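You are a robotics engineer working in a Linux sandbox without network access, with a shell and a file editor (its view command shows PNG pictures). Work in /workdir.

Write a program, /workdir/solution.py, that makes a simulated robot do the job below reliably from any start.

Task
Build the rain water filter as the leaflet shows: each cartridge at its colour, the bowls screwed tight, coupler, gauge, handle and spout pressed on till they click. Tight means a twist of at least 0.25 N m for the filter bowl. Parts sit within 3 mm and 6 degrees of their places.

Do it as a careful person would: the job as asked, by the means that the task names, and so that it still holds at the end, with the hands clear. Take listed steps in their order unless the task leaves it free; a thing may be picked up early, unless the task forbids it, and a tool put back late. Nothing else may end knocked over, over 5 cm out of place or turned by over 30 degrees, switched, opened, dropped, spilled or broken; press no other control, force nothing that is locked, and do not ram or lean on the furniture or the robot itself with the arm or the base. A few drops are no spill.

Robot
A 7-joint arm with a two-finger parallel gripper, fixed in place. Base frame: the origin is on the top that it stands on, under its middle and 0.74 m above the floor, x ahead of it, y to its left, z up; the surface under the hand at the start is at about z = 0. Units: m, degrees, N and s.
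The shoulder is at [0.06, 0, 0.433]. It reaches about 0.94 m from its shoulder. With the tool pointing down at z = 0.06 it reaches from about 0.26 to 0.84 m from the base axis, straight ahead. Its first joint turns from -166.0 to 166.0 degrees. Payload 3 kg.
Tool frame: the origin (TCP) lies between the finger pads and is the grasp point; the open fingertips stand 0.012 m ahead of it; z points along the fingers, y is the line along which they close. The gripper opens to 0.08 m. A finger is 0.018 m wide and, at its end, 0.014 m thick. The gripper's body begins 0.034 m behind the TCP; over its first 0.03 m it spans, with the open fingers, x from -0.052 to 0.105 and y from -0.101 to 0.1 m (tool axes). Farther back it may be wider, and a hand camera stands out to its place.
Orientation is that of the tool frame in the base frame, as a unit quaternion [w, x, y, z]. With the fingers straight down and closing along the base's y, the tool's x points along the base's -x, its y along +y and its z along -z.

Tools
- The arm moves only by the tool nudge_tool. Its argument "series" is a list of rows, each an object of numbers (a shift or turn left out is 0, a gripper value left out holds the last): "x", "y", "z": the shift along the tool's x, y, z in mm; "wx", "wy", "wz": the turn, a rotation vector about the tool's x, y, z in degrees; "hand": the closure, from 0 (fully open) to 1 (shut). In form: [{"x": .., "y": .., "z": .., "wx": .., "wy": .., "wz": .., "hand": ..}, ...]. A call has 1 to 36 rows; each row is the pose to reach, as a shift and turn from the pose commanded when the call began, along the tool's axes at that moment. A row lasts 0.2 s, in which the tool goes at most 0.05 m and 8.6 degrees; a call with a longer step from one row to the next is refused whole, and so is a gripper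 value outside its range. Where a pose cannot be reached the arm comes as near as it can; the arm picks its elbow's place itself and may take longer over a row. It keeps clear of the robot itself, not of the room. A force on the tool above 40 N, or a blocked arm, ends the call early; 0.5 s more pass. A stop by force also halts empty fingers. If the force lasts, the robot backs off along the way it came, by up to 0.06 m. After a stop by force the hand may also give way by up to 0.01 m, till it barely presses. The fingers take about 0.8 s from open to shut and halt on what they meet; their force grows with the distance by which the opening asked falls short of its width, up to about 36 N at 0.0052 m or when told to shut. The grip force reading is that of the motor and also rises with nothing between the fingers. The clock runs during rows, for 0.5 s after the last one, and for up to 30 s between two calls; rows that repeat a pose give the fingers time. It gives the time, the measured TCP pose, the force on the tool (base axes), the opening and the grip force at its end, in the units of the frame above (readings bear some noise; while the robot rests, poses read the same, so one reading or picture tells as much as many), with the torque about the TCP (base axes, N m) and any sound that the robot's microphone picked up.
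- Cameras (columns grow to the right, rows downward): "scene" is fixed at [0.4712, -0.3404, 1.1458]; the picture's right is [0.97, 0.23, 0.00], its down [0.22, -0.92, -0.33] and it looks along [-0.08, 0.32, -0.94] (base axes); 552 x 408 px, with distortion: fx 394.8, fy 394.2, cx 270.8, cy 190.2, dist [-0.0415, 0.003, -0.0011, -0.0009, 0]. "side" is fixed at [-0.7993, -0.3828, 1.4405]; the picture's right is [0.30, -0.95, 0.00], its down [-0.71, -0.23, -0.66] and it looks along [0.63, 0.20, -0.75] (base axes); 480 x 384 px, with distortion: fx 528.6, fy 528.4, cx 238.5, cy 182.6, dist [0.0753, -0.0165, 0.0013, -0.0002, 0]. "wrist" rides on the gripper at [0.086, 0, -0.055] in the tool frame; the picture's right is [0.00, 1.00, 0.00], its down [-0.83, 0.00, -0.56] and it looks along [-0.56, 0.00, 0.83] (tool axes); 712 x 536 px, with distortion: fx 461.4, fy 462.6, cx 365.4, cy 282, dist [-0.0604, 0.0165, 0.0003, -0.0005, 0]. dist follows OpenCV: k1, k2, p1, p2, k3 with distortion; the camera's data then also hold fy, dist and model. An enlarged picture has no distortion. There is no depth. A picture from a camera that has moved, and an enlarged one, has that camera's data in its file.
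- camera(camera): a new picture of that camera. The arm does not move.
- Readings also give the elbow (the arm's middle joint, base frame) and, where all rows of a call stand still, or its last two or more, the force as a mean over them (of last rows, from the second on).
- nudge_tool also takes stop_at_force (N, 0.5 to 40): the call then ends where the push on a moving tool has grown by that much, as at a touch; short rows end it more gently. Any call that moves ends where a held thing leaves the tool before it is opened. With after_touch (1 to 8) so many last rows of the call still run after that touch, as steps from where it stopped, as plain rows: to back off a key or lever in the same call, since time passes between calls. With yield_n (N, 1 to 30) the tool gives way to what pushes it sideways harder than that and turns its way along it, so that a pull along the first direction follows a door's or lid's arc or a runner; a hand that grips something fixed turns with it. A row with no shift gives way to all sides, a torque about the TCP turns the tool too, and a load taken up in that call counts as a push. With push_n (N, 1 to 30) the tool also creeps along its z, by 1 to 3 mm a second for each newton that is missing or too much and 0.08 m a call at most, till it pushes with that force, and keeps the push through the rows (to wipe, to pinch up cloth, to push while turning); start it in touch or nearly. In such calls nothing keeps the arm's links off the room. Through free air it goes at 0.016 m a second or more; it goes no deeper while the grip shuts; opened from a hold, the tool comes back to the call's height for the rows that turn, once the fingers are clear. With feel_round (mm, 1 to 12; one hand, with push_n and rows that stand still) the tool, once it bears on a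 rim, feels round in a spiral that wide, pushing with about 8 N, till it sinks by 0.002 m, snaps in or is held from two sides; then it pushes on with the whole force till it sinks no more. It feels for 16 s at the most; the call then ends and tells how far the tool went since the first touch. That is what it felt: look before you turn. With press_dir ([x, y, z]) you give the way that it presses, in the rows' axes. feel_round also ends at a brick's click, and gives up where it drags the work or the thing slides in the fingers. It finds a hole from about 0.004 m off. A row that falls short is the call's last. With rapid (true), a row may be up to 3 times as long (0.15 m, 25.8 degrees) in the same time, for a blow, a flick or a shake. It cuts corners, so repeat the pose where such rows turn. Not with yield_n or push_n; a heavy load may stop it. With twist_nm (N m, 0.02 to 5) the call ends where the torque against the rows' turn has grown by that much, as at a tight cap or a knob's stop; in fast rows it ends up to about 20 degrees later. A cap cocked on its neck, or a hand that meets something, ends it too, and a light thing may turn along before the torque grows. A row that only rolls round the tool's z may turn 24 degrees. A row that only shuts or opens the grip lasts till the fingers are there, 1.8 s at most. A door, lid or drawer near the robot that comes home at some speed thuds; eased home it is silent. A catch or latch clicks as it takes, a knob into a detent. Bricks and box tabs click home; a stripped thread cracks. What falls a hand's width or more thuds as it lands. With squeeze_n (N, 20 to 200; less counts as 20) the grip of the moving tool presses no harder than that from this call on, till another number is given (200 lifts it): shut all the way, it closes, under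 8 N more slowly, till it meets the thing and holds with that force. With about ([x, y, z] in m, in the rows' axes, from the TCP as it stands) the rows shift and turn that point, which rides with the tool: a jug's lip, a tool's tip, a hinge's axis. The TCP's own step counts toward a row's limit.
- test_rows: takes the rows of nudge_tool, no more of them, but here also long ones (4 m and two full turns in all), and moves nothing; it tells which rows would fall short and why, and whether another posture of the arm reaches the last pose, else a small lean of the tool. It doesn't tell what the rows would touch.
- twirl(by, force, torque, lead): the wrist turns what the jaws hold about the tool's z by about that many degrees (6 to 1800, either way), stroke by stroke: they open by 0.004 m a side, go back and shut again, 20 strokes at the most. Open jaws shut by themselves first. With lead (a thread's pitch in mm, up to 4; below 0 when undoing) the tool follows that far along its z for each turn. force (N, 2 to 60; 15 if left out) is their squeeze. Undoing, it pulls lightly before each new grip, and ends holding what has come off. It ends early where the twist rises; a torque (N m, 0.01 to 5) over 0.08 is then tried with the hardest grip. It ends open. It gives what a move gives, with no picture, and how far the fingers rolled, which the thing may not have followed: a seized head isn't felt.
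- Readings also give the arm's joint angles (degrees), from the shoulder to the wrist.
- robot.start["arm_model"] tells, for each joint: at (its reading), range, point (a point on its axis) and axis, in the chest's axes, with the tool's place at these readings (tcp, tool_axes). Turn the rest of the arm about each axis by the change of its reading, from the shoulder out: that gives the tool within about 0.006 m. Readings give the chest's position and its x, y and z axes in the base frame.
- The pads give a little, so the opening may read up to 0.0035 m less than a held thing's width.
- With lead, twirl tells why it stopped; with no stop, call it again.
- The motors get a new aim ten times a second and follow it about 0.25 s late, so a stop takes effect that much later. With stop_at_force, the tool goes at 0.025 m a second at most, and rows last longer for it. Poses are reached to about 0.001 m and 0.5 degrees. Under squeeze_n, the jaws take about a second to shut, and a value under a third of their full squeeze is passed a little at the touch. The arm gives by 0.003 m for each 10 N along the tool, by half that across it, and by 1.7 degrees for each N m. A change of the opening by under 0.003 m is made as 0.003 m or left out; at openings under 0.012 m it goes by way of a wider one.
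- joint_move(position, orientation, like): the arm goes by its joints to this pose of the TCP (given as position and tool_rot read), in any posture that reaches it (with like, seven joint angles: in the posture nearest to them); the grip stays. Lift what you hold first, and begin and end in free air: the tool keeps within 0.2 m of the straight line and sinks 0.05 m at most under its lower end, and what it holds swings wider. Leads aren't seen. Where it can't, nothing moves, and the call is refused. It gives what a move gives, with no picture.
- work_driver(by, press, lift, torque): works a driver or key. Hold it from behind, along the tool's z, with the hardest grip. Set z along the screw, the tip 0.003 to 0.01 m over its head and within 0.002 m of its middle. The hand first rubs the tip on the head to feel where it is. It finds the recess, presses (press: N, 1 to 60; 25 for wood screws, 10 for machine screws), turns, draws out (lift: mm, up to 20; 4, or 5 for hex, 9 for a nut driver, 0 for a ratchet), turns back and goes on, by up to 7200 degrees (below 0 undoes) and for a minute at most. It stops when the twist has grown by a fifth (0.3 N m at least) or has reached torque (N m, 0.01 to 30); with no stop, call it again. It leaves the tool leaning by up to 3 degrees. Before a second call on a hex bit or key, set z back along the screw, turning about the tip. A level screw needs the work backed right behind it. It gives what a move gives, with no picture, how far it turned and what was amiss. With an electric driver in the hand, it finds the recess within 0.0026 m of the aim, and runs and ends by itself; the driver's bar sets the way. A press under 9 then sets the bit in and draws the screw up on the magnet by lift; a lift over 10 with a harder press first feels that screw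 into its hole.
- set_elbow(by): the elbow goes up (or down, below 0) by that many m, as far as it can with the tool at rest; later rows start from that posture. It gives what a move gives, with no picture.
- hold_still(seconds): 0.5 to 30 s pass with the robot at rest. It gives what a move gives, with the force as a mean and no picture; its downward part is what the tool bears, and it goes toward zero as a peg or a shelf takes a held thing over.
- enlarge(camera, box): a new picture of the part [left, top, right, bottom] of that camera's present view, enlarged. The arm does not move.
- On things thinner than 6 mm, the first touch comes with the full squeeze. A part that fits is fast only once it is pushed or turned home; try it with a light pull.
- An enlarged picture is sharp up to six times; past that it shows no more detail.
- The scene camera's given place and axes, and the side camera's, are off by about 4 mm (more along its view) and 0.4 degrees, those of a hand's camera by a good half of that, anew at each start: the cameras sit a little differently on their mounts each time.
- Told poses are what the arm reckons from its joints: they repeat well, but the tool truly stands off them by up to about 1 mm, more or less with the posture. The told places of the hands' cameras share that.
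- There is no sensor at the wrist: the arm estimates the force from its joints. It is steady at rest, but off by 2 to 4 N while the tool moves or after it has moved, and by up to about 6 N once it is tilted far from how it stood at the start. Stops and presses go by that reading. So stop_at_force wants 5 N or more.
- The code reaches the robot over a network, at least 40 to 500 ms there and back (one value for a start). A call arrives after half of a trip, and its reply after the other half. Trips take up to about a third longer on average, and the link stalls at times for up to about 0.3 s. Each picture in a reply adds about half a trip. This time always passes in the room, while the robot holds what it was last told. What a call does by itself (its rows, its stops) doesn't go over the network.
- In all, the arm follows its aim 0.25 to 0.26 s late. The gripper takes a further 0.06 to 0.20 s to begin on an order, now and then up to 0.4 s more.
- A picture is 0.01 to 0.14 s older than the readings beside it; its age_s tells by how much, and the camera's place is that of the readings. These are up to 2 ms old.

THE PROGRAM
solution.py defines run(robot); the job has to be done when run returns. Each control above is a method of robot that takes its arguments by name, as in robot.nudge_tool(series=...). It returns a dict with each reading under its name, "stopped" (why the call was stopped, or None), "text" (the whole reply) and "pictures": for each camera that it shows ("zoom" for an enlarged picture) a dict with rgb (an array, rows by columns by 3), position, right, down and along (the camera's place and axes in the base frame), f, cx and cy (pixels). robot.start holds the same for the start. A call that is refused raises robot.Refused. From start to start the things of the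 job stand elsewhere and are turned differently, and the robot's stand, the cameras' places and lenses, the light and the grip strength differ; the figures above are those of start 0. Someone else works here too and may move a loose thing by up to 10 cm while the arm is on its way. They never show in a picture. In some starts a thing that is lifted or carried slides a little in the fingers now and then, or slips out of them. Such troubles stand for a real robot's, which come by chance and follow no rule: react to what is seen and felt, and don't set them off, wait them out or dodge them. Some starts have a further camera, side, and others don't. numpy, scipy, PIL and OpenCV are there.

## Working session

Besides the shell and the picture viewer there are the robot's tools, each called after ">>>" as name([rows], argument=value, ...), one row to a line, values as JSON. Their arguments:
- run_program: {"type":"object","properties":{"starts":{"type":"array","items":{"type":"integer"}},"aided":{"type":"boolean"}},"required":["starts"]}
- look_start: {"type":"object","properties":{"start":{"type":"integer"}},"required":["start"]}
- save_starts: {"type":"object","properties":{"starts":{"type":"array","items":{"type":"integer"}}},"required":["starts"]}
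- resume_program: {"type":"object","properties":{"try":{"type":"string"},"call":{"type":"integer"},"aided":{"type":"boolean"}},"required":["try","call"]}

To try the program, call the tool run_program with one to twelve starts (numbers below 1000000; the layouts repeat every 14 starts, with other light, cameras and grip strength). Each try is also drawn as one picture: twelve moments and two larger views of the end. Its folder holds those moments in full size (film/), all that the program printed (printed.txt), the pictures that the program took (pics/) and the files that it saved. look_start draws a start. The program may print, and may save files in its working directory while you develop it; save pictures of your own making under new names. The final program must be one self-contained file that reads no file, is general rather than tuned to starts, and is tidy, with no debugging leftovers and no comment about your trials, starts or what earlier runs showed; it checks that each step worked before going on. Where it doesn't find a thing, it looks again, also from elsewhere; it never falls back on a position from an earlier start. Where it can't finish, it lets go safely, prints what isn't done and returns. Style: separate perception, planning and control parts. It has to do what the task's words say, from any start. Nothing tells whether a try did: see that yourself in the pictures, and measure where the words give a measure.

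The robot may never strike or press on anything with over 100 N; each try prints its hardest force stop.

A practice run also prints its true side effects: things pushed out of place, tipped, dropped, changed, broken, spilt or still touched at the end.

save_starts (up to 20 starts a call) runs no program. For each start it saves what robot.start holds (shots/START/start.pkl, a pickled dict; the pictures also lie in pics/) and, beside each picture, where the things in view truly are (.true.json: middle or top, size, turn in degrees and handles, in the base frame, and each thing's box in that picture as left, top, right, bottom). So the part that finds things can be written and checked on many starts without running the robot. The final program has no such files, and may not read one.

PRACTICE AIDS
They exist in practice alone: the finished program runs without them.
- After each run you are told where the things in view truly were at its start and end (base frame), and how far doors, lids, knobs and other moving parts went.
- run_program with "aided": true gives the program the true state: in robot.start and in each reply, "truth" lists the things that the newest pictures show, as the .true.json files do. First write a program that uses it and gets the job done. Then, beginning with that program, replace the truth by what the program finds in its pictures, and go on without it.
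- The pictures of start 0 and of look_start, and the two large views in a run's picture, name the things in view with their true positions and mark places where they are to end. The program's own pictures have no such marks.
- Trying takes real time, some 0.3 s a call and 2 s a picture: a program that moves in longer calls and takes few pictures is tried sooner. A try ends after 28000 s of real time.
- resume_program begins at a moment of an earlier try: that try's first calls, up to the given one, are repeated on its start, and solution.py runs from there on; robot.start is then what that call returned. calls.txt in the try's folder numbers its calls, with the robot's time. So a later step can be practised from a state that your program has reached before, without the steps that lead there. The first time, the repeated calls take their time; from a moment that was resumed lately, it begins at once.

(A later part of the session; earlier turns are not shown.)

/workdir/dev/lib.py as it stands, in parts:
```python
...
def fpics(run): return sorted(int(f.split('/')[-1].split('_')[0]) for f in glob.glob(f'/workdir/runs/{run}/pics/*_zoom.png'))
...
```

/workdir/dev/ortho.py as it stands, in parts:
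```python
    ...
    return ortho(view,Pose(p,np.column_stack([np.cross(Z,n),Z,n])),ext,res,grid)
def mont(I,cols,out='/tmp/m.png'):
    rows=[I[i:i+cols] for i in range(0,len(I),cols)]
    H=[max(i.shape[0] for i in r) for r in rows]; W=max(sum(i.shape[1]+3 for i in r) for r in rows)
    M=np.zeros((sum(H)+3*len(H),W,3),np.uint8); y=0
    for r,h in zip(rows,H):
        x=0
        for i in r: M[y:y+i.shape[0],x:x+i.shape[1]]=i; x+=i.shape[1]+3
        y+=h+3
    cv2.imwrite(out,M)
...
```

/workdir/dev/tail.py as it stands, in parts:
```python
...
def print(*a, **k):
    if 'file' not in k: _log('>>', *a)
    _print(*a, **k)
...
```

View /workdir/runs/052_start144/film.png

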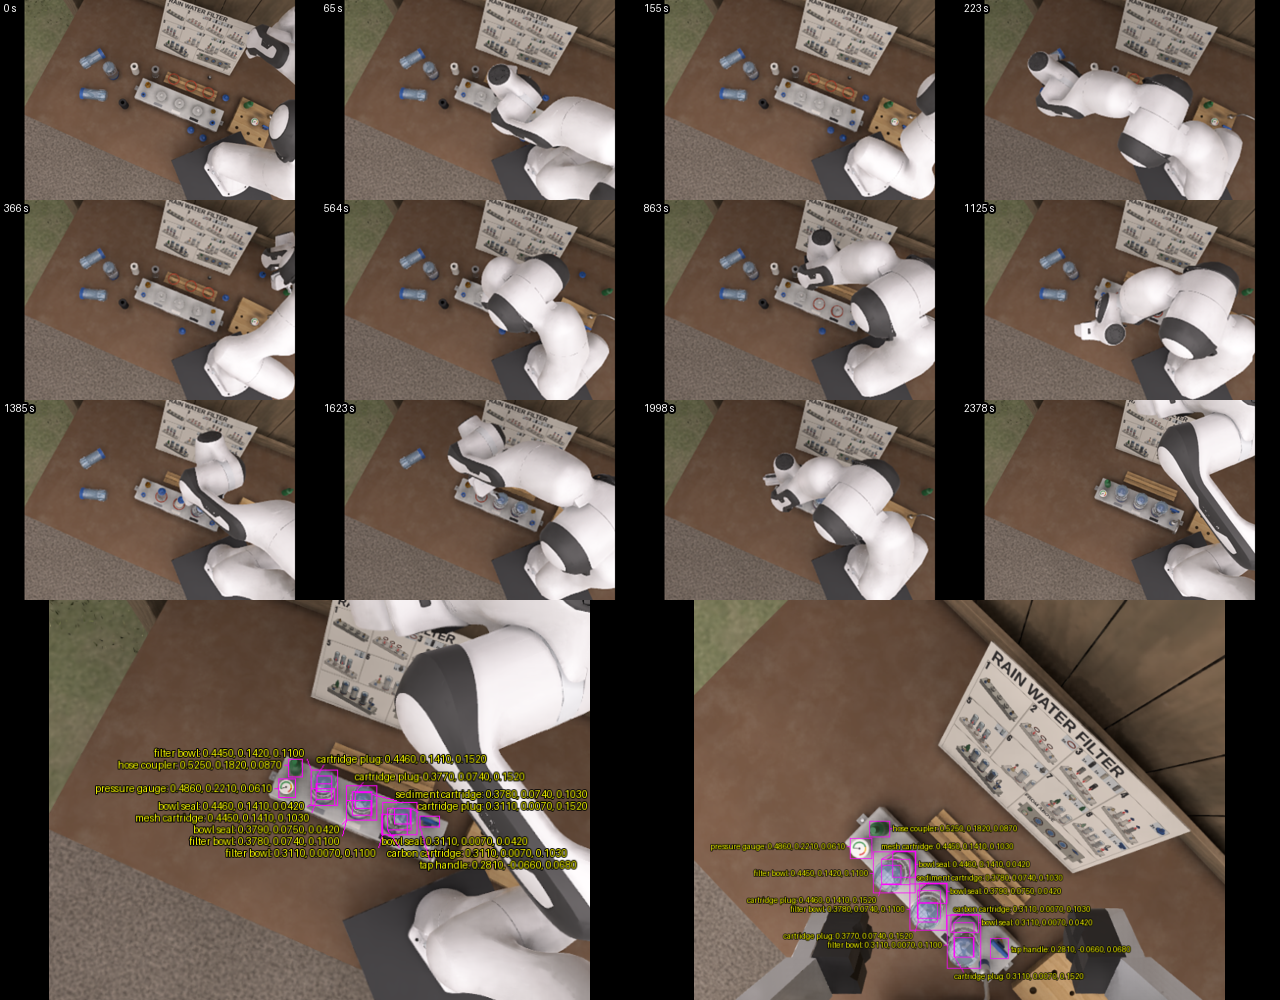

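>>> run_program(starts=[152,153,155,156])

```text
start 152: the program ran to its end; ended at 1913 s after 861 calls; force stops 0; side effects: none; picture: runs/053_start152/film.png
truly, at the start (base frame, m): bowl seal middle [0.526, 0.025, 0.018], turned -133.0 degrees; mesh cartridge middle [0.671, 0.273, 0.045], turned -76.0 degrees; cartridge plug middle [0.297, -0.154, 0.014], turned 68.0 degrees; bowl seal middle [0.462, -0.045, 0.018], turned -133.0 degrees; sediment cartridge middle [0.672, 0.164, 0.045], turned 163.0 degrees; cartridge plug middle [0.263, 0.098, 0.014], turned 125.0 degrees; bowl seal middle [0.398, -0.115, 0.018], turned -133.0 degrees; carbon cartridge middle [0.535, 0.329, 0.045], turned -47.0 degrees; cartridge plug middle [0.168, -0.072, 0.014], turned -92.0 degrees; inlet strainer middle [0.211, -0.322, 0.014], turned 118.0 degrees; filter bowl middle [0.607, 0.469, 0.029], turned 148.0 degrees; filter bowl middle [0.781, 0.413, 0.029], turned -53.0 degrees; filter bowl middle [0.829, 0.252, 0.029], turned -159.0 degrees; hose coupler middle [0.222, -0.201, 0.062], turned -135.0 degrees; pressure gauge middle [0.134, -0.201, 0.028], turned -135.0 degrees; tap handle middle [0.091, -0.245, 0.041], turned -135.0 degrees
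truly, at the end (base frame, m): bowl seal middle [0.446, 0.141, 0.042], turned -108.0 degrees; mesh cartridge middle [0.445, 0.141, 0.103], turned -175.0 degrees; cartridge plug middle [0.377, 0.074, 0.152], turned 103.0 degrees; bowl seal middle [0.378, 0.075, 0.042], turned 67.0 degrees; sediment cartridge middle [0.378, 0.074, 0.103], turned -155.0 degrees; cartridge plug middle [0.311, 0.007, 0.152], turned 49.0 degrees; bowl seal middle [0.31, 0.007, 0.042], turned 0.0 degrees; carbon cartridge middle [0.311, 0.007, 0.103], turned -54.0 degrees; cartridge plug middle [0.445, 0.142, 0.152], turned -85.0 degrees; inlet strainer middle [0.526, 0.182, 0.076], turned 162.0 degrees; filter bowl middle [0.311, 0.007, 0.11], turned 133.0 degrees; filter bowl middle [0.445, 0.142, 0.11], turned 178.0 degrees; filter bowl middle [0.378, 0.074, 0.11], turned -166.0 degrees; hose coupler middle [0.525, 0.182, 0.087], turned -166.0 degrees; pressure gauge middle [0.486, 0.221, 0.061], turned -136.0 degrees; tap handle middle [0.281, -0.066, 0.068], turned -135.0 degrees
bowl 1: it has shifted in the fingers
The filter is built.

start 153: the program ran to its end; ended at 2780 s after 1279 calls; force stops 2, the hardest at 77 N; side effects: none; picture: runs/053_start153/film.png
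truly, at the start (base frame, m): bowl seal middle [0.374, 0.284, 0.018], turned -101.0 degrees; mesh cartridge middle [0.257, 0.42, 0.045], turned 113.0 degrees; cartridge plug middle [0.367, -0.31, 0.014], turned -125.0 degrees; bowl seal middle [0.356, 0.19, 0.018], turned -101.0 degrees; sediment cartridge middle [0.387, 0.408, 0.045], turned 172.0 degrees; cartridge plug middle [0.402, -0.218, 0.014], turned -173.0 degrees; bowl seal middle [0.338, 0.097, 0.018], turned -101.0 degrees; carbon cartridge middle [0.068, 0.355, 0.045], turned -123.0 degrees; cartridge plug middle [0.333, -0.066, 0.014], turned 178.0 degrees; inlet strainer middle [0.409, -0.056, 0.014], turned -160.0 degrees; filter bowl middle [0.15, 0.54, 0.029], turned 89.0 degrees; filter bowl middle [0.258, 0.563, 0.029], turned 66.0 degrees; filter bowl middle [0.411, 0.512, 0.029], turned -137.0 degrees; hose coupler middle [0.262, -0.173, 0.062], turned -89.0 degrees; pressure gauge middle [0.201, -0.236, 0.028], turned -89.0 degrees; tap handle middle [0.201, -0.298, 0.041], turned -89.0 degrees
truly, at the end (base frame, m): 
cartridge 1: it has slipped out of the fingers
plug 3: it lies otherwise than it seemed
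plug 3: it is not where it was
plug 3: it lies otherwise than it seemed
plug 3: it lies otherwise than it seemed
plug 3: it lies otherwise than it seemed
plug 2: it is not where it was
plug 2: it lies otherwise than it seemed
plug 2: the fingers closed to 0 mm
plug 2: it is not where it was
plug 2: it lies otherwise than it seemed
plug 1: it lies otherwise than it seemed
plug 1: it is not where it was
plug 2: it is not where it was
spout: no way there
The filter is built.

start 155: the program ran to its end; ended at 1856 s after 848 calls; force stops 1, the hardest at 60 N; side effects: none; picture: runs/053_start155/film.png
truly, at the start (base frame, m): bowl seal middle [0.349, 0.503, 0.018], turned -94.0 degrees; mesh cartridge middle [0.167, 0.605, 0.045], turned -71.0 degrees; cartridge plug middle [0.355, 0.248, 0.014], turned -13.0 degrees; bowl seal middle [0.342, 0.408, 0.018], turned -94.0 degrees; sediment cartridge middle [0.298, 0.592, 0.045], turned -62.0 degrees; cartridge plug middle [0.363, 0.091, 0.014], turned 152.0 degrees; bowl seal middle [0.334, 0.313, 0.018], turned -94.0 degrees; carbon cartridge middle [-0.02, 0.485, 0.045], turned -132.0 degrees; cartridge plug middle [0.402, 0.019, 0.014], turned 93.0 degrees; inlet strainer middle [0.361, -0.076, 0.014], turned -115.0 degrees; filter bowl middle [0.094, 0.733, 0.029], turned 69.0 degrees; filter bowl middle [0.246, 0.826, 0.029], turned -115.0 degrees; filter bowl middle [0.304, 0.687, 0.065], turned -68.0 degrees; hose coupler middle [0.296, -0.029, 0.062], turned -90.0 degrees; pressure gauge middle [0.234, -0.09, 0.028], turned -90.0 degrees; tap handle middle [0.234, -0.152, 0.041], turned -90.0 degrees
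truly, at the end (base frame, m): bowl seal middle [0.215, 0.416, 0.042], turned -156.0 degrees; mesh cartridge middle [0.215, 0.415, 0.103], turned -34.0 degrees; cartridge plug middle [0.215, 0.225, 0.152], turned 47.0 degrees; bowl seal middle [0.215, 0.32, 0.042], turned -53.0 degrees; sediment cartridge middle [0.215, 0.319, 0.103], turned -88.0 degrees; cartridge plug middle [0.215, 0.318, 0.152], turned -148.0 degrees; bowl seal middle [0.214, 0.225, 0.042], turned -68.0 degrees; carbon cartridge middle [0.215, 0.224, 0.103], turned -169.0 degrees; cartridge plug middle [0.216, 0.416, 0.152], turned 24.0 degrees; inlet strainer middle [0.243, 0.499, 0.076], turned -31.0 degrees; filter bowl middle [0.215, 0.32, 0.11], turned -129.0 degrees; filter bowl middle [0.215, 0.415, 0.11], turned -125.0 degrees; filter bowl middle [0.215, 0.225, 0.11], turned -76.0 degrees; hose coupler middle [0.243, 0.5, 0.087], turned -7.0 degrees; pressure gauge middle [0.187, 0.5, 0.061], turned -91.0 degrees; tap handle middle [0.245, 0.152, 0.068], turned -90.0 degrees
seal 2: it has slipped out of the fingers
bowl 3: it is not where it was
The filter is built.

start 156: the program ran to its end; ended at 2247 s after 1096 calls; force stops 1, the hardest at 41 N; side effects: none; picture: runs/053_start156/film.png
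truly, at the start (base frame, m): bowl seal middle [0.364, 0.267, 0.018], turned -100.0 degrees; mesh cartridge middle [0.254, 0.526, 0.045], turned -7.0 degrees; cartridge plug middle [0.141, -0.165, 0.014], turned -84.0 degrees; bowl seal middle [0.348, 0.173, 0.018], turned -100.0 degrees; sediment cartridge middle [0.321, 0.373, 0.045], turned 5.0 degrees; cartridge plug middle [0.408, -0.076, 0.014], turned 98.0 degrees; bowl seal middle [0.332, 0.08, 0.018], turned -100.0 degrees; carbon cartridge middle [0.026, 0.282, 0.045], turned -175.0 degrees; cartridge plug middle [0.059, -0.336, 0.029], turned -97.0 degrees; inlet strainer middle [0.4, -0.227, 0.014], turned 30.0 degrees; filter bowl middle [-0.033, 0.404, 0.029], turned -8.0 degrees; filter bowl middle [0.089, 0.565, 0.029], turned 86.0 degrees; filter bowl middle [0.346, 0.571, 0.029], turned 78.0 degrees; hose coupler middle [0.197, -0.228, 0.062], turned -97.0 degrees; pressure gauge middle [0.128, -0.282, 0.028], turned -97.0 degrees; tap handle middle [0.12, -0.344, 0.041], turned -97.0 degrees
truly, at the end (base frame, m): bowl seal middle [0.214, 0.215, 0.042], turned 120.0 degrees; mesh cartridge middle [0.215, 0.215, 0.103], turned -15.0 degrees; cartridge plug middle [0.215, 0.025, 0.152], turned -13.0 degrees; bowl seal middle [0.215, 0.12, 0.042], turned -49.0 degrees; sediment cartridge middle [0.215, 0.12, 0.103], turned 9.0 degrees; cartridge plug middle [0.215, 0.12, 0.152], turned 162.0 degrees; bowl seal middle [0.215, 0.025, 0.042], turned -121.0 degrees; carbon cartridge middle [0.216, 0.025, 0.103], turned 99.0 degrees; cartridge plug middle [0.215, 0.216, 0.152], turned 108.0 degrees; inlet strainer middle [0.243, 0.299, 0.076], turned 145.0 degrees; filter bowl middle [0.215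, 0.025, 0.11], turned -59.0 degrees; filter bowl middle [0.215, 0.12, 0.11], turned -124.0 degrees; filter bowl middle [0.215, 0.215, 0.11], turned -137.0 degrees; hose coupler middle [0.243, 0.3, 0.087], turned 18.0 degrees; pressure gauge middle [0.187, 0.3, 0.061], turned -91.0 degrees; tap handle middle [0.245, -0.048, 0.068], turned -90.0 degrees
bowl 3: the fingers closed to 0 mm
bowl 3: it is not where it was
bowl 3: the twist cannot be felt in this posture
spout: no way there
handle: it has slipped out of the fingers
The filter is built.
```

```bash
cd /workdir && cat dev/lib.py | sed -n 1,200p | grep -n "^def " ; for s in 144 147 148 149 150 151; do echo == $s; tail -3 runs/052_start$s/calls.txt | cut -c1-200; ls runs/052_start$s/pics | tail -4; done
```

```text
4:def undistorted(p):
7:def truth_of(i):
13:def paint_pic(v): return (np.einsum('khw,kc->hwc',v.paints/255.,PAL)).astype(np.uint8)
14:def sweep_of(i):
21:def sweep_views(i,**kw): return [View(p,hand=[(fingers(80),Pose.of_reading(r)),(HAND_BODY,Pose.of_reading(r))][:1],**kw) for p,r in sweep_of(i)]
24:def furn(i):
27:def furn2(i):
30:def crops(V,p,half=.08,size=260,items=(),n=3):
38:def scene_of(i):
41:def true_scene(i):
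55:def seats_of(M):
58:def stream(path):
63:def pic_of(run,n):
67:def crop_at(run,n,p,half=.05,size=400,items=()):
70:def state_at(run,n):
78:def view_at(run,n,st=None):
85:def looks_of(run): return [m for m,b in stream(f'/workdir/runs/{run}/looks.pkl')]
86:def vcrop(v,p,half=.05,size=330,items=(),occ=()):
89:def show(run,ns,kind,half=.06,size=380,cols=4,pt=None):
101:def plan_pic(S,c,half=.2,size=500,but=(),marks=()):
108:def fview(run,n,mount=None,cast=(0.05,-0.005),gap=80):
111:def fpics(run): return sorted(int(f.split('/')[-1].split('_')[0]) for f in glob.glob(f'/workdir/runs/{run}/pics/*_zoom.png'))
112:def fsurvey(run):
== 144
1047 2374.7 s joint_move
1048 2374.8 s enlarge
1049 2378.1 s joint_move
985_zoom.json
985_zoom.png
987_zoom.json
987_zoom.png
== 147
1053 2194.4 s joint_move
1054 2194.5 s enlarge
1055 2198.0 s joint_move
984_zoom.json
984_zoom.png
996_zoom.json
996_zoom.png
== 148
853 2191.3 s joint_move
854 2191.6 s enlarge
855 2195.2 s joint_move
919_zoom.json
919_zoom.png
922_zoom.json
922_zoom.png
== 149
1059 2352.7 s enlarge
1060 2356.0 s joint_move
1061 2358.0 s joint_move
989_zoom.json
989_zoom.png
991_zoom.json
991_zoom.png
== 150
825 1999.4 s joint_move
826 1999.6 s enlarge
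827 2003.1 s joint_move
888_zoom.json
888_zoom.png
890_zoom.json
890_zoom.png
== 151
856 2197.4 s joint_move
857 2197.8 s enlarge
858 2201.6 s joint_move
920_zoom.json
920_zoom.png
922_zoom.json
922_zoom.png
```

View /workdir/runs/053_start153/film.png

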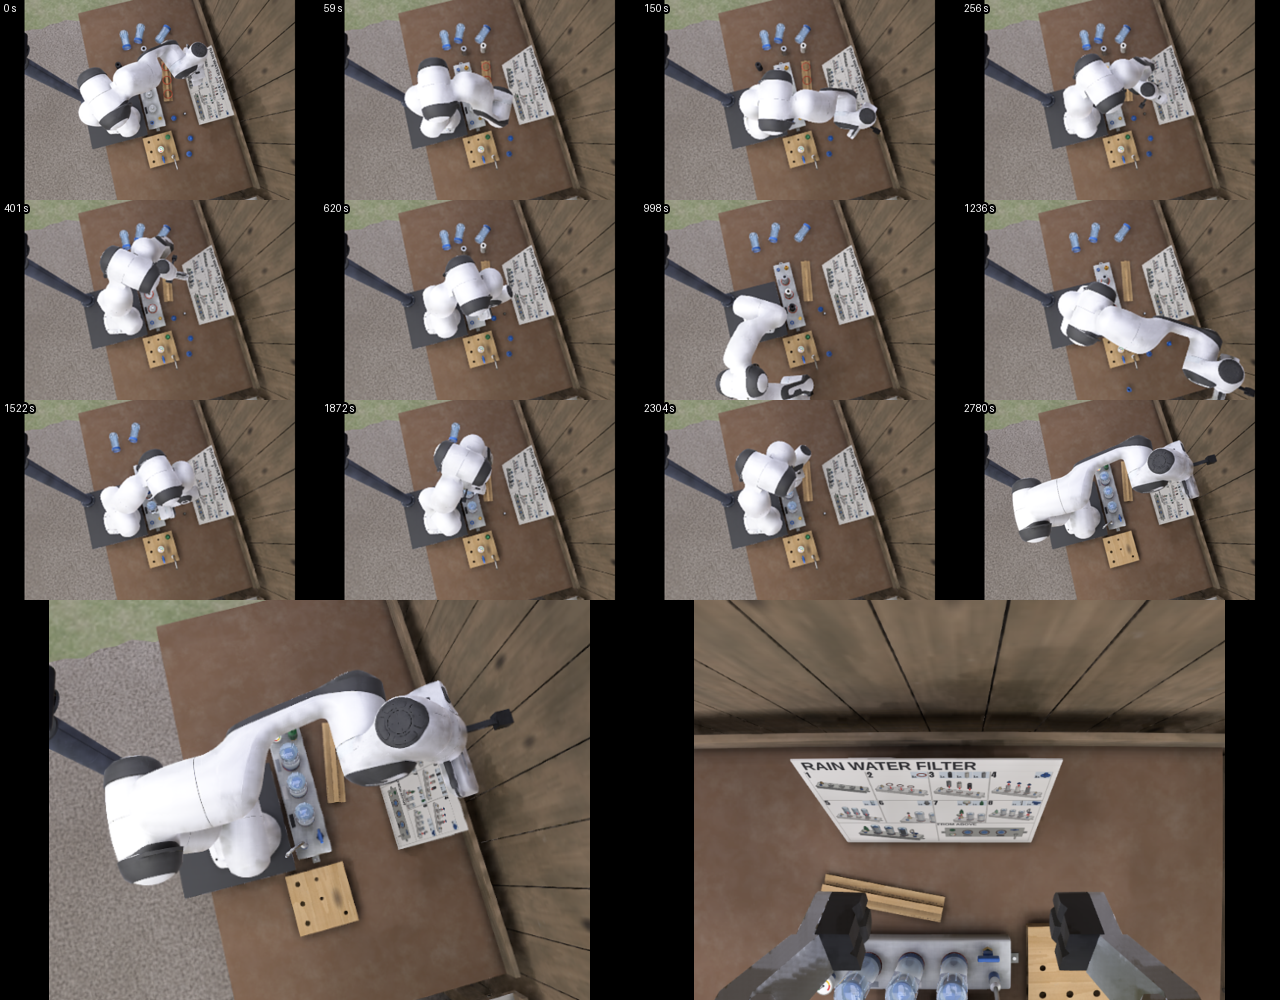

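```bash
cd /workdir && cmp solution.py dev/final_052.py && cmp solution.py runs/053_start153/solution.py && echo same; sed -n 100,135p dev/lib.py; cat dev/stops.py; tail -12 runs/053_start153/calls.txt | cut -c1-200; grep -n -i "stop\|force" runs/053_start153/calls.txt | head
```

```text
same
    mont(ims,cols)
def plan_pic(S,c,half=.2,size=500,but=(),marks=()):
    sp=Space(S,but); c=np.array(c,float); n=size
    xs=np.linspace(half,-half,n); P=np.dstack([c[0]+xs[:,None]+0*xs[None],c[1]+xs[None]+0*xs[:,None],np.zeros((n,n))])
    h=sp.maps[0][sp.cells(P)]; im=cv2.applyColorMap(np.uint8(np.clip(np.sqrt(np.maximum(h,0)/.16),0,1)*255),cv2.COLORMAP_TURBO)
    for m in marks:
        u=(int((half-(m[1]-c[1]))/2/half*n),int((half-(m[0]-c[0]))/2/half*n)); cv2.circle(im,u,3,(255,255,255),-1)
    return im
def fview(run,n,mount=None,cast=(0.05,-0.005),gap=80):
    j=json.load(open(f'/workdir/runs/{run}/pics/{n:03d}_zoom.json')); j['rgb']=cv2.imread(f'/workdir/runs/{run}/pics/{n:03d}_zoom.png')[...,::-1].copy()
    v=View(j,mount,cast); v.hand=[(fingers(gap),v.told@CAMERA.inverse())]; v.n=n; return v
def fpics(run): return sorted(int(f.split('/')[-1].split('_')[0]) for f in glob.glob(f'/workdir/runs/{run}/pics/*_zoom.png'))
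def fsurvey(run):
    N=fpics(run); views=[fview(run,n) for n in N[:7]]; cast=colour_cast(views); S=Scene()
    for v in views: v.adjust(Pose(),cast)
    S.find_furniture(views); near=[fview(run,n,None,cast) for n in N[7:14]]; mount=S.calibrate(near,views); S.find_parts(views+near)
    return S,mount,cast,views+near
import pickle,sys
for run in sys.argv[1:]:
    f=open(f'/workdir/runs/{run}/calls.pkl','rb')
    while True:
        try: n,name,kw,r=pickle.load(f)
        except EOFError: break
        s=r.get('stopped') or ''
        if 'its limit' in s or 'block' in s: print(run,n,name,r['position'],s[:75])
1256 2762.0 s joint_move
1257 2762.2 s enlarge
1258 2765.5 s joint_move
1259 2765.9 s enlarge
1260 2768.4 s joint_move
1261 2768.6 s enlarge
1262 2771.4 s joint_move
1263 2773.7 s joint_move
1264 2774.0 s enlarge
1265 2776.4 s joint_move
1266 2776.7 s enlarge
1267 2779.7 s joint_move
```

```bash
cd /workdir && cat > /tmp/e.py <<'E'
exec(open('dev/lib.py').read())
import glob,os
runs=['052_start144','052_start147','052_start148','052_start149','052_start150','052_start151','053_start152','053_start153','053_start155','053_start156']
for r in runs:
    N=fpics(r); print(r,len(N),N[-6:], len(open(f'runs/{r}/calls.txt').readlines()))
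E
python /tmp/e.py; grep -n "def " src/k_job.py; head -3 runs/053_start153/calls.txt; cat runs/053_start153/pics/$(ls runs/053_start153/pics | grep json | tail -1)
```

```text
052_start144 174 [1087, 1104, 1106, 1108, 1111, 1114] 1049
052_start147 145 [1090, 1111, 1115, 1117, 1120, 1122] 1055
052_start148 133 [896, 912, 914, 916, 919, 922] 855
052_start149 154 [1099, 1111, 1117, 1119, 1123, 1125] 1061
052_start150 137 [865, 882, 884, 886, 888, 890] 827
052_start151 140 [898, 914, 916, 918, 920, 922] 858
053_start152 143 [895, 910, 912, 914, 916, 920] 860
053_start153 209 [1323, 1337, 1339, 1341, 1344, 1346] 1267
053_start155 136 [882, 898, 900, 902, 905, 908] 842
053_start156 143 [1124, 1149, 1153, 1155, 1158, 1160] 1079
6:    def __init__(self, robot):
13:    def rise(self, angle, radius=0.5, height=0.78):
23:    def sweep(self, bearings=(-105, -70, -35, 0, 35, 70, 105), **circuit):
32:    def views_of(self, points, distance):
40:    def survey(self):
57:    def confirm(self):
66:    def search_about(self, place, distances):
75:    def search(self):
95:    def must_search(self, seat):
99:    def place_of(self, seat):
103:    def goal_of(self, seat):
107:    def locator(self, seat, pose):
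112:    def part_for(self, seat):
129:    def lying_on(self, seat):
136:    def set_aside(self):
147:    def draw_out(self, part, seat):
158:    def move_away(self, part, point, limit):
166:    def push_out(self, part, seat=None):
173:    def make_room(self, part, seat):
175:        def free_without(others):
187:    def hemmed_in(self):
196:    def clear_pockets(self):
209:    def give_up_on(self, part, seat):
220:    def bring(self, seat):
245:    def is_home(self, seat):
247:        def height(pose):
264:    def set_in(self, seat):
277:    def straighten(self, seat):
285:    def make_fast(self, seat):
303:    def note_seated(self):
314:    def build(self, seat):
338:    def open_seats(self):
341:    def open_step(self):
346:    def next_seat(self):
353:    def attempt(self, name, action, *arguments):
366:    def build_all(self):
378:    def work(self):
388:    def finish(self):
401:def run(robot):
1 1.6 s nudge_tool
2 4.2 s joint_move
3 6.5 s joint_move
{"position": [0.231, 0.055, 0.2881], "right": [-0.9645, -0.264, -0.0046], "down": [-0.2507, 0.9099, 0.3308], "along": [-0.0832, 0.3202, -0.9437], "f": 440.3, "cx": 365.0, "cy": 281.4, "age_s": 0.022}
```

```bash
cd /workdir && cat src/k_job.py
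```

```text
class Job(Worker):
    """Surveys the table, and builds the parts in as the leaflet orders."""

    TRIES = 12  # setbacks that one seat may have

    def __init__(self, robot):
        super().__init__(robot)
        self.labels = {}  # the shade of the colour label at each cartridge's seat
        self.begun, self.built = {}, {}  # the parts that are in their seats, and those that are known to be home
        self.felt = set()  # the seats at which the part was felt or heard to go home
        self.setbacks = collections.Counter()

    def rise(self, angle, radius=0.5, height=0.78):
        """Takes the camera high over the table at a bearing, where it looks straight down."""
        out = heading(angle)
        eye = self.arm.shoulder * (1, 1, 0) + radius * out + height * Z
        camera = Pose(eye, np.column_stack([np.cross(out, Z), -out, -Z]))
        posture, cost = self.planner().best_posture([camera @ CAMERA.inverse()])
        if cost >= 2.0:
            raise Setback("the arm cannot get up there")
        self.go(posture)

    def sweep(self, bearings=(-105, -70, -35, 0, 35, 70, 105), **circuit):
        """Views from high up, all round the robot's front."""
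        views = []
        for angle in sorted(bearings, reverse=self.hand.q[0] > 0):
            with contextlib.suppress(Setback):
                self.rise(angle, **circuit)
                views.append(self.look())
        return views

    def views_of(self, points, distance):
        """Views of some points, each from another side."""
        views = []
        for point in points:
            view = self.look_at(point, distance, [view.pose for view in views])
            views += [view] if view else []
        return views

    def survey(self):
        self.hand.call("nudge_tool", series=self.hand.rows(self.hand.way([self.hand.tool.shifted(0.12 * Z)], 0.03)))
        views = self.sweep()
        self.cast = colour_cast(views)
        for view in views:
            view.adjust(self.mount, self.cast)
        if not self.scene.find_furniture(views):
            views += self.sweep((-120, -85, -50, -15, 15, 50, 85, 120), radius=0.42, height=0.7)
            if not self.scene.find_furniture(views):
                raise Setback("the manifold, the rack, the block of fittings or the leaflet is not to be seen")
        near = self.views_of([self.scene.manifold.pose((x, 0, DECK)) for x in (0.1, -0.1, 0.05, -0.05, 0.0)], 0.3)
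        near += self.views_of([self.scene.of(HOLDER)[0].centre] * 2, 0.33)
        self.mount = self.scene.calibrate(near, views)
        self.labels = dict(zip(CARTRIDGE_SEATS, self.scene.label_shades(near)))
        self.scene.find_parts(views + near)
        self.search()

    def confirm(self):
        """Looks from near by at the parts that far views have left in doubt, and drops those that are not there."""
        for part in [thing for thing in self.scene.things if thing.doubtful]:
            view = self.look_at(part.centre, 0.27, part.seen_from[-3:]) if part.doubtful else None
            part.seen_from += [view.pose] if view else []
            for thing in [thing for thing in self.scene.things if view and thing.doubtful]:
                if thing is part or (self.scene.in_sight(view.pose, thing) and view.pixel_size(thing.centre) < 0.0008):
                    self.scene.confirm(view, thing)

    def search_about(self, place, distances):
        views = []
        for distance in distances:
            view = self.look_at(place, distance, [view.pose for view in views]) if self.scene.missing() else None
            if view:
                views.append(view)
                self.scene.refresh(views)
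        self.confirm()

    def search(self):
        """Looks for the parts that are missing: about where they were lost, then from high up, then place by place."""
        if self.surprised:
            self.surprised = False
            self.scene.refresh(self.sweep())
        if self.held and self.scene.missing():
            self.set_aside()
        self.confirm()
        while self.scene.lost_at:
            self.search_about(self.scene.lost_at.pop(), (0.36, 0.42))
        if self.scene.missing():
            self.scene.refresh(self.sweep())
            self.confirm()
        places = np.array([self.arm.shoulder * (1, 1, 0) + radius * heading(angle)
                           for radius, step in ((0.25, 45), (0.5, 30), (0.75, 22)) for angle in range(-135, 136, step)])
        for place in places[self.scene.on_table(places, 0.0)]:
            self.search_about(place, (0.42,))
        if self.scene.missing():
            self.scene.refuted.clear()

    def must_search(self, seat):
        """Whether a part for a seat is missing, or something may stand in the arm's way unknown."""
        return bool(seat.kind in self.scene.missing() or self.scene.lost_at or self.surprised)

    def place_of(self, seat):
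        place = self.scene.manifold.pose @ seat.pose
        return swivelled(SPOUT, place) if seat.kind is SPOUT else place

    def goal_of(self, seat):
        """The pose in which a part is let go at its seat."""
        return self.place_of(seat).shifted(Z * seat.proud)

    def locator(self, seat, pose):
        """What tells from views where a pose at a seat lies."""
        under = self.built[CARTRIDGE_SEATS[PLUG_SEATS.index(seat)]] if seat.kind is PLUG else self.scene.manifold
        return lambda views: self.scene.correction(views, under, pose.p, self.held) @ pose

    def part_for(self, seat):
        """The loose part for a seat: the cartridge of its colour, or else the one that is nearest."""
        if self.must_search(seat):
            self.search()
        elif not self.held:
            self.confirm()
        loose = [thing for thing in self.scene.of(seat.kind) if not thing.fixed]
        if not loose or (seat.kind is CARTRIDGE and CARTRIDGE in self.scene.missing()):
            raise Setback("it is not to be found")
        if seat.kind is CARTRIDGE:
            seats = sorted((other for other in self.labels if other not in self.built), key=self.labels.get)
            return sorted(loose, key=lambda thing: thing.shade)[seats.index(seat)]
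        if self.held in loose:
            return self.held
        loose.sort(key=lambda thing: np.linalg.norm(thing.centre - self.place_of(seat).p))
        return loose[0 if loose[0] in self.lying_on(seat) else self.setbacks[seat] // 3 % len(loose)]

    def lying_on(self, seat):
        """The loose parts that take up the room which a part needs on its way into a seat."""
        place = self.place_of(seat)
        points = np.concatenate([place(seat.kind.shape.points(0.003)) + Z * lift for lift in steps(0, 0.03, 0.005)])
        return [part for part in self.scene.loose_near(place.p, 0.03) if part is not self.held
                and part.kind.shape.distance(part.pose.inverse()(points)).min() < 0]

    def set_aside(self):
        """Puts the held part on the table; after many setbacks with it, by touch alone."""
        station = self.planner().put_down(self.grasp)
        if station is None:
            raise Setback("there is no way to put it down")
        if self.strikes > 3:
            self.go(station.posture)
            self.lay_down()
        else:
            self.put_down(station)

    def draw_out(self, part, seat):
        """Draws a small part that the hand cannot get at into the open; tells whether there was a way to."""
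        for rake in [rake for rake in self.scene.of(COUPLER) if not rake.fixed and part.kind in (PLUG, STRAINER)]:
            transfer = self.planner(part).raking(self.goal_of(seat), rake)
            if transfer:
                self.pick(rake, transfer.pick)
                self.rake(part, transfer.place)
                self.set_aside()
                return True
        return False

    def move_away(self, part, point, limit):
        """Moves a loose part away from a point, if that costs less than a limit; tells whether it has."""
        transfer = self.planner(part).out_of_the_way(point, limit)
        if transfer:
            self.pick(part, transfer.pick)
            self.put_down(transfer.place)
        return transfer is not None

    def push_out(self, part, seat=None):
        """Pushes a part that the hand cannot take into the open; tells whether there was a way to."""
        station = self.planner(part).pushing(seat and self.goal_of(seat))
        if station:
            self.push(part, station)
        return station is not None

    def make_room(self, part, seat):
        """Moves away one of the loose parts that keep the hand from another; tells whether there was one."""
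        def free_without(others):
            planner = Planner(self.arm, self.scene, part, self.shunned, others)
            return planner.next_transfer(self.goal_of(seat))[0] or planner.pushing(self.goal_of(seat))

        near = [other for other in self.scene.loose_near(part.centre, 0.14) if other is not part]
        if not (near and free_without(near)):
            return False
        for other in sorted(near, key=lambda other: -np.linalg.norm((other.centre - part.centre)[:2])):
            fewer = [one for one in near if one is not other]
            near = fewer if fewer and free_without(fewer) else near
        return any(self.move_away(other, part.centre, 10.0) for other in near)

    def hemmed_in(self):
        """The small parts that would be hard to get at when their turn comes, each with a seat; outer ones first."""
        found = []
        for seat, before in ((PLUG_SEATS[1], CARTRIDGE_SEATS), (STRAINER_SEAT, BOWL_SEATS)):
            later = self.scene.with_things([Thing(other.kind, self.place_of(other), True) for other in before])
            found += [(part, seat) for part in self.scene.of(seat.kind)
                      if Planner(self.arm, later, part).next_transfer(self.goal_of(seat))[1] > 5.0]
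        return sorted(found, key=lambda pair: -np.linalg.norm((pair[0].centre - self.arm.shoulder)[:2]))

    def clear_pockets(self):
        """Moves the parts that are hemmed in to the open table, while the manifold is still bare."""
        moved = []
        for _ in range(8):
            if self.held:
                self.set_aside()
            self.search()
            found = [(part, seat) for part, seat in self.hemmed_in() if part not in moved]
            part = next((part for part, _ in found if self.move_away(part, part.centre, 6.0)), None)
            moved.append(part)
            if part is None and not any(self.draw_out(*pair) for pair in found):
                break

    def give_up_on(self, part, seat):
        """Doubts what is known of a part that the hand cannot get at and of its neighbours, or has them sought anew."""
        anew = self.setbacks[seat] % 3 == 1
        self.scene.refuted += [part] * anew
        for other in self.scene.loose_near(part.centre, 0.08):
            other.doubtful = True
            if anew:
                self.scene.lose(other, other.centre)
        del self.shunned[:len(self.shunned) // 2 + 1]
        raise Setback(f"the hand cannot get at the {part.kind.name}")

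    def bring(self, seat):
        """Gets the part for a seat into the fingers, by way of the table if need be; returns the seat's station."""
        goal = self.goal_of(seat)
        for _ in range(6):
            part = self.part_for(seat)
            in_the_way = [other for other in self.lying_on(seat) if other is not part]
            if self.held:
                fit = self.held is part and self.grasp.inserts and not in_the_way
                station = fit and self.planner().reach([self.grasp], part.kind.alike(goal))
                if station and station.cost < 7 and self.strikes % 4 < 3:
                    return station
                self.set_aside()
            elif in_the_way:
                if not (self.move_away(in_the_way[0], goal.p, 14.0) or self.push_out(in_the_way[0])):
                    self.give_up_on(in_the_way[0], seat)
            elif transfer := self.planner(part).next_transfer(goal)[0]:
                self.pick(part, transfer.pick)
                if np.linalg.norm(transfer.place.pose.p - goal.p) < 1e-6:
                    return transfer.place
                self.put_down(transfer.place)
            elif not (self.push_out(part, seat) or self.make_room(part, seat) or self.draw_out(part, seat)
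                      or self.push_out(part)):
                self.give_up_on(part, seat)
        raise Setback("it does not come upright")

    def is_home(self, seat):
        """Whether the part in a seat was felt or heard to go home and is seen there; it is lost if it is not seen."""
        def height(pose):
            return (pose(seat.kind.shape.centre) - place(seat.kind.shape.centre))[2]

        part, place, views, poses = self.begun[seat], self.place_of(seat), [], []
        for attempt in range(3):
            elsewhere = attempt or seat.clicks
            views.append(elsewhere and self.look_at(part.centre, 0.24, [view.pose for view in views]) or self.look())
            poses += filter(None, [self.scene.seating(views[-1], part, place, seat.depth)])
            if poses and (min(map(height, poses)) < seat.seen_within or seat not in self.felt):
                break
        if not poses:
            self.scene.lose(part, part.centre)
            raise Setback("it is not at its seat")
        pose = min(poses, key=height)
        part.pose = pose if seat.kind is SEAL else place.shifted(Z * max(height(pose), 0.0))
        return seat in self.felt and height(pose) < seat.seen_within

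    def set_in(self, seat):
        """Brings a part to its seat; tells whether that has made it fast, as far as the hand can feel or hear."""
        station = self.bring(seat)
        part, locate = self.held, self.locator(seat, self.goal_of(seat))
        try:
            if seat.kind is SEAL:
                self.hang_seal(station, locate)
                return False
            return self.insert(seat, station, locate) and seat.kind is not BOWL
        finally:
            if self.held is None and part in self.scene.things:
                part.pose, part.fixed, self.begun[seat] = self.goal_of(seat), True, part

    def straighten(self, seat):
        """Sets a seal level on its boss if it is askew there, or has not gone down under pressing."""
        part, goal = self.begun[seat], self.goal_of(seat)
        askew = abs(part.pose.axis[2]) < 0.978 or self.setbacks[seat] % 2
        station = askew and self.planner(part).levelling(goal)
        if station:
            self.level_seal(seat, part, station, self.locator(seat, goal))

    def make_fast(self, seat):
        """Presses or screws home the part that sits in a seat; tells whether the hand felt or heard it get there."""
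        part, place = self.begun[seat], self.place_of(seat)
        planner = self.planner(part)
        if seat.kind is SEAL:
            station = planner.pressing(place)
        elif seat.kind is BOWL:
            station = planner.screwing(place)
        else:
            station = planner.reach([grasp for grasp in grasps(part.kind) if grasp.inserts], part.kind.alike(part.pose))
        if station is None:
            raise Setback("the hand cannot get at it in its seat")
        locate = self.locator(seat, station.pose)
        self.shunned.append(station.posture)
        if seat.kind is SEAL:
            return self.press_seal(seat, station, locate)
        return self.screw(station, locate) if seat.kind is BOWL else self.press_again(seat, part, station, locate)

    def note_seated(self):
        """Counts the loose parts that have come to sit in a seat of theirs as set in."""
        for seat, part in itertools.product(self.open_step(), self.scene.things):
            if part.kind is seat.kind and not part.fixed and part is not self.held and seat not in self.begun:
                place = self.place_of(seat)
                pose = part.kind.nearest(part.pose, place)
                off = pose.p - place.p
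                play, upright = {SEAL: (0.02, 0.8), BOWL: (0.01, 0.98)}.get(part.kind, (0.005, 0.98))
                if np.linalg.norm(off[:2]) < play and abs(off[2]) < seat.depth + 0.02 and pose.axis[2] > upright:
                    part.pose, part.fixed, self.begun[seat] = pose, True, part

    def build(self, seat):
        """Builds a part in at a seat. One that will not go home is taken out and set in anew."""
        if self.begun.get(seat) not in self.scene.things:
            self.begun.pop(seat, None)
            self.felt.discard(seat)
        if seat not in self.begun and self.must_search(seat):
            self.search()
        self.note_seated()
        if seat in self.begun and self.setbacks[seat] % 3 == 2 and seat not in self.felt and seat.kind is not SEAL:
            self.begun.pop(seat).fixed = False
        if seat not in self.begun and self.set_in(seat):
            self.felt.add(seat)
        if not self.is_home(seat):
            if self.held:
                self.set_aside()
            if seat.kind is SEAL:
                self.straighten(seat)
            if self.make_fast(seat):
                self.felt.add(seat)
            if not self.is_home(seat):
                raise Setback("it is not yet home")
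        self.built[seat] = self.begun.pop(seat)
        self.built[seat].pose = self.place_of(seat)

    def open_seats(self):
        return [seat for step in LEAFLET for seat in step if seat not in self.built]

    def open_step(self):
        """The seats that are still open in the leaflet's first step that has any."""
        step = next(step for step in LEAFLET if any(seat not in self.built for seat in step))
        return [seat for seat in step if seat not in self.built]

    def next_seat(self):
        """The seat to do now: of the bosses, those near the robot first. One with many setbacks has to wait."""
        seats = self.open_step()
        if seats[0].kind in (SEAL, CARTRIDGE, PLUG, BOWL):
            seats.sort(key=lambda seat: np.linalg.norm((self.place_of(seat).p - self.arm.shoulder)[:2]))
        return min(seats, key=lambda seat: self.setbacks[seat] // 5)

    def attempt(self, name, action, *arguments):
        """Tries a step; after a setback the hand is back in free air."""
        try:
            action(*arguments)
            return True
        except Setback as setback:
            print(f"{name}: {setback}")
            self.strikes += 1
            with contextlib.suppress(Setback):
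                self.retreat()
                self.check_hold()
            return False

    def build_all(self):
        """Builds till no seat is open or one has had too many setbacks; tells whether all are done."""
        while self.open_seats():
            seat = self.next_seat()
            if self.attempt(seat.name, self.build, seat):
                self.shunned.clear()
            else:
                self.setbacks[seat] += 1
                if self.setbacks[seat] >= self.TRIES:
                    return False
        return True

    def work(self):
        """Surveys and builds. In the end the fittings, which later steps may have knocked, are checked once more."""
        if not self.labels:
            if not any(self.attempt("survey", self.survey) for _ in range(3)):
                return
            any(self.attempt("clearing", self.clear_pockets) for _ in range(4))
        if self.build_all():
            self.begun = {seat: self.built.pop(seat) for seat in list(self.built) if seat.clicks}
            self.build_all()

    def finish(self):
        """Puts down what is still held, leaves the hand clear, and tells what is not done."""
        for _ in range(3):
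            if self.held:
                self.attempt("putting down", self.set_aside)
        if self.held:
            self.attempt("letting go", self.lay_down)
        self.attempt("withdrawing", self.retreat)
        self.attempt("withdrawing", self.rise, 0.0)
        undone = [seat.name for seat in self.open_seats()]
        print("Not done: " + ", ".join(undone) if undone else "The filter is built.")


def run(robot):
    job = Job(robot)
    try:
        job.work()
    finally:
        job.finish()
```

```bash
cd /workdir && cat > /tmp/e.py <<'E'
exec(open('dev/lib.py').read())
runs=['052_start144','052_start147','052_start148','052_start149','052_start150','052_start151','053_start152','053_start153','053_start155','053_start156']
ims=[]
for r in runs:
    N=fpics(r)
    for n in N[-2:]:
        im=cv2.imread(f'runs/{r}/pics/{n:03d}_zoom.png')
        im=cv2.resize(im,(400,300),interpolation=cv2.INTER_AREA); cv2.putText(im,f'{r[-3:]} {n}',(5,20),0,.6,(0,255,255),2); ims.append(im)
rows=[np.hstack(ims[i:i+4]) for i in range(0,20,4)]
cv2.imwrite('/tmp/m.png',np.vstack(rows))
ims=[]
r='053_start153'
for n in fpics(r)[-6:]:
    im=cv2.imread(f'runs/{r}/pics/{n:03d}_zoom.png'); cv2.putText(im,f'{r[-3:]} {n}',(5,20),0,.6,(0,255,255),2); ims.append(im)
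cv2.imwrite('/tmp/m2.png',np.vstack([np.hstack(ims[i:i+2]) for i in range(0,6,2)]))
E
python /tmp/e.py
```

```text
(no output)
```

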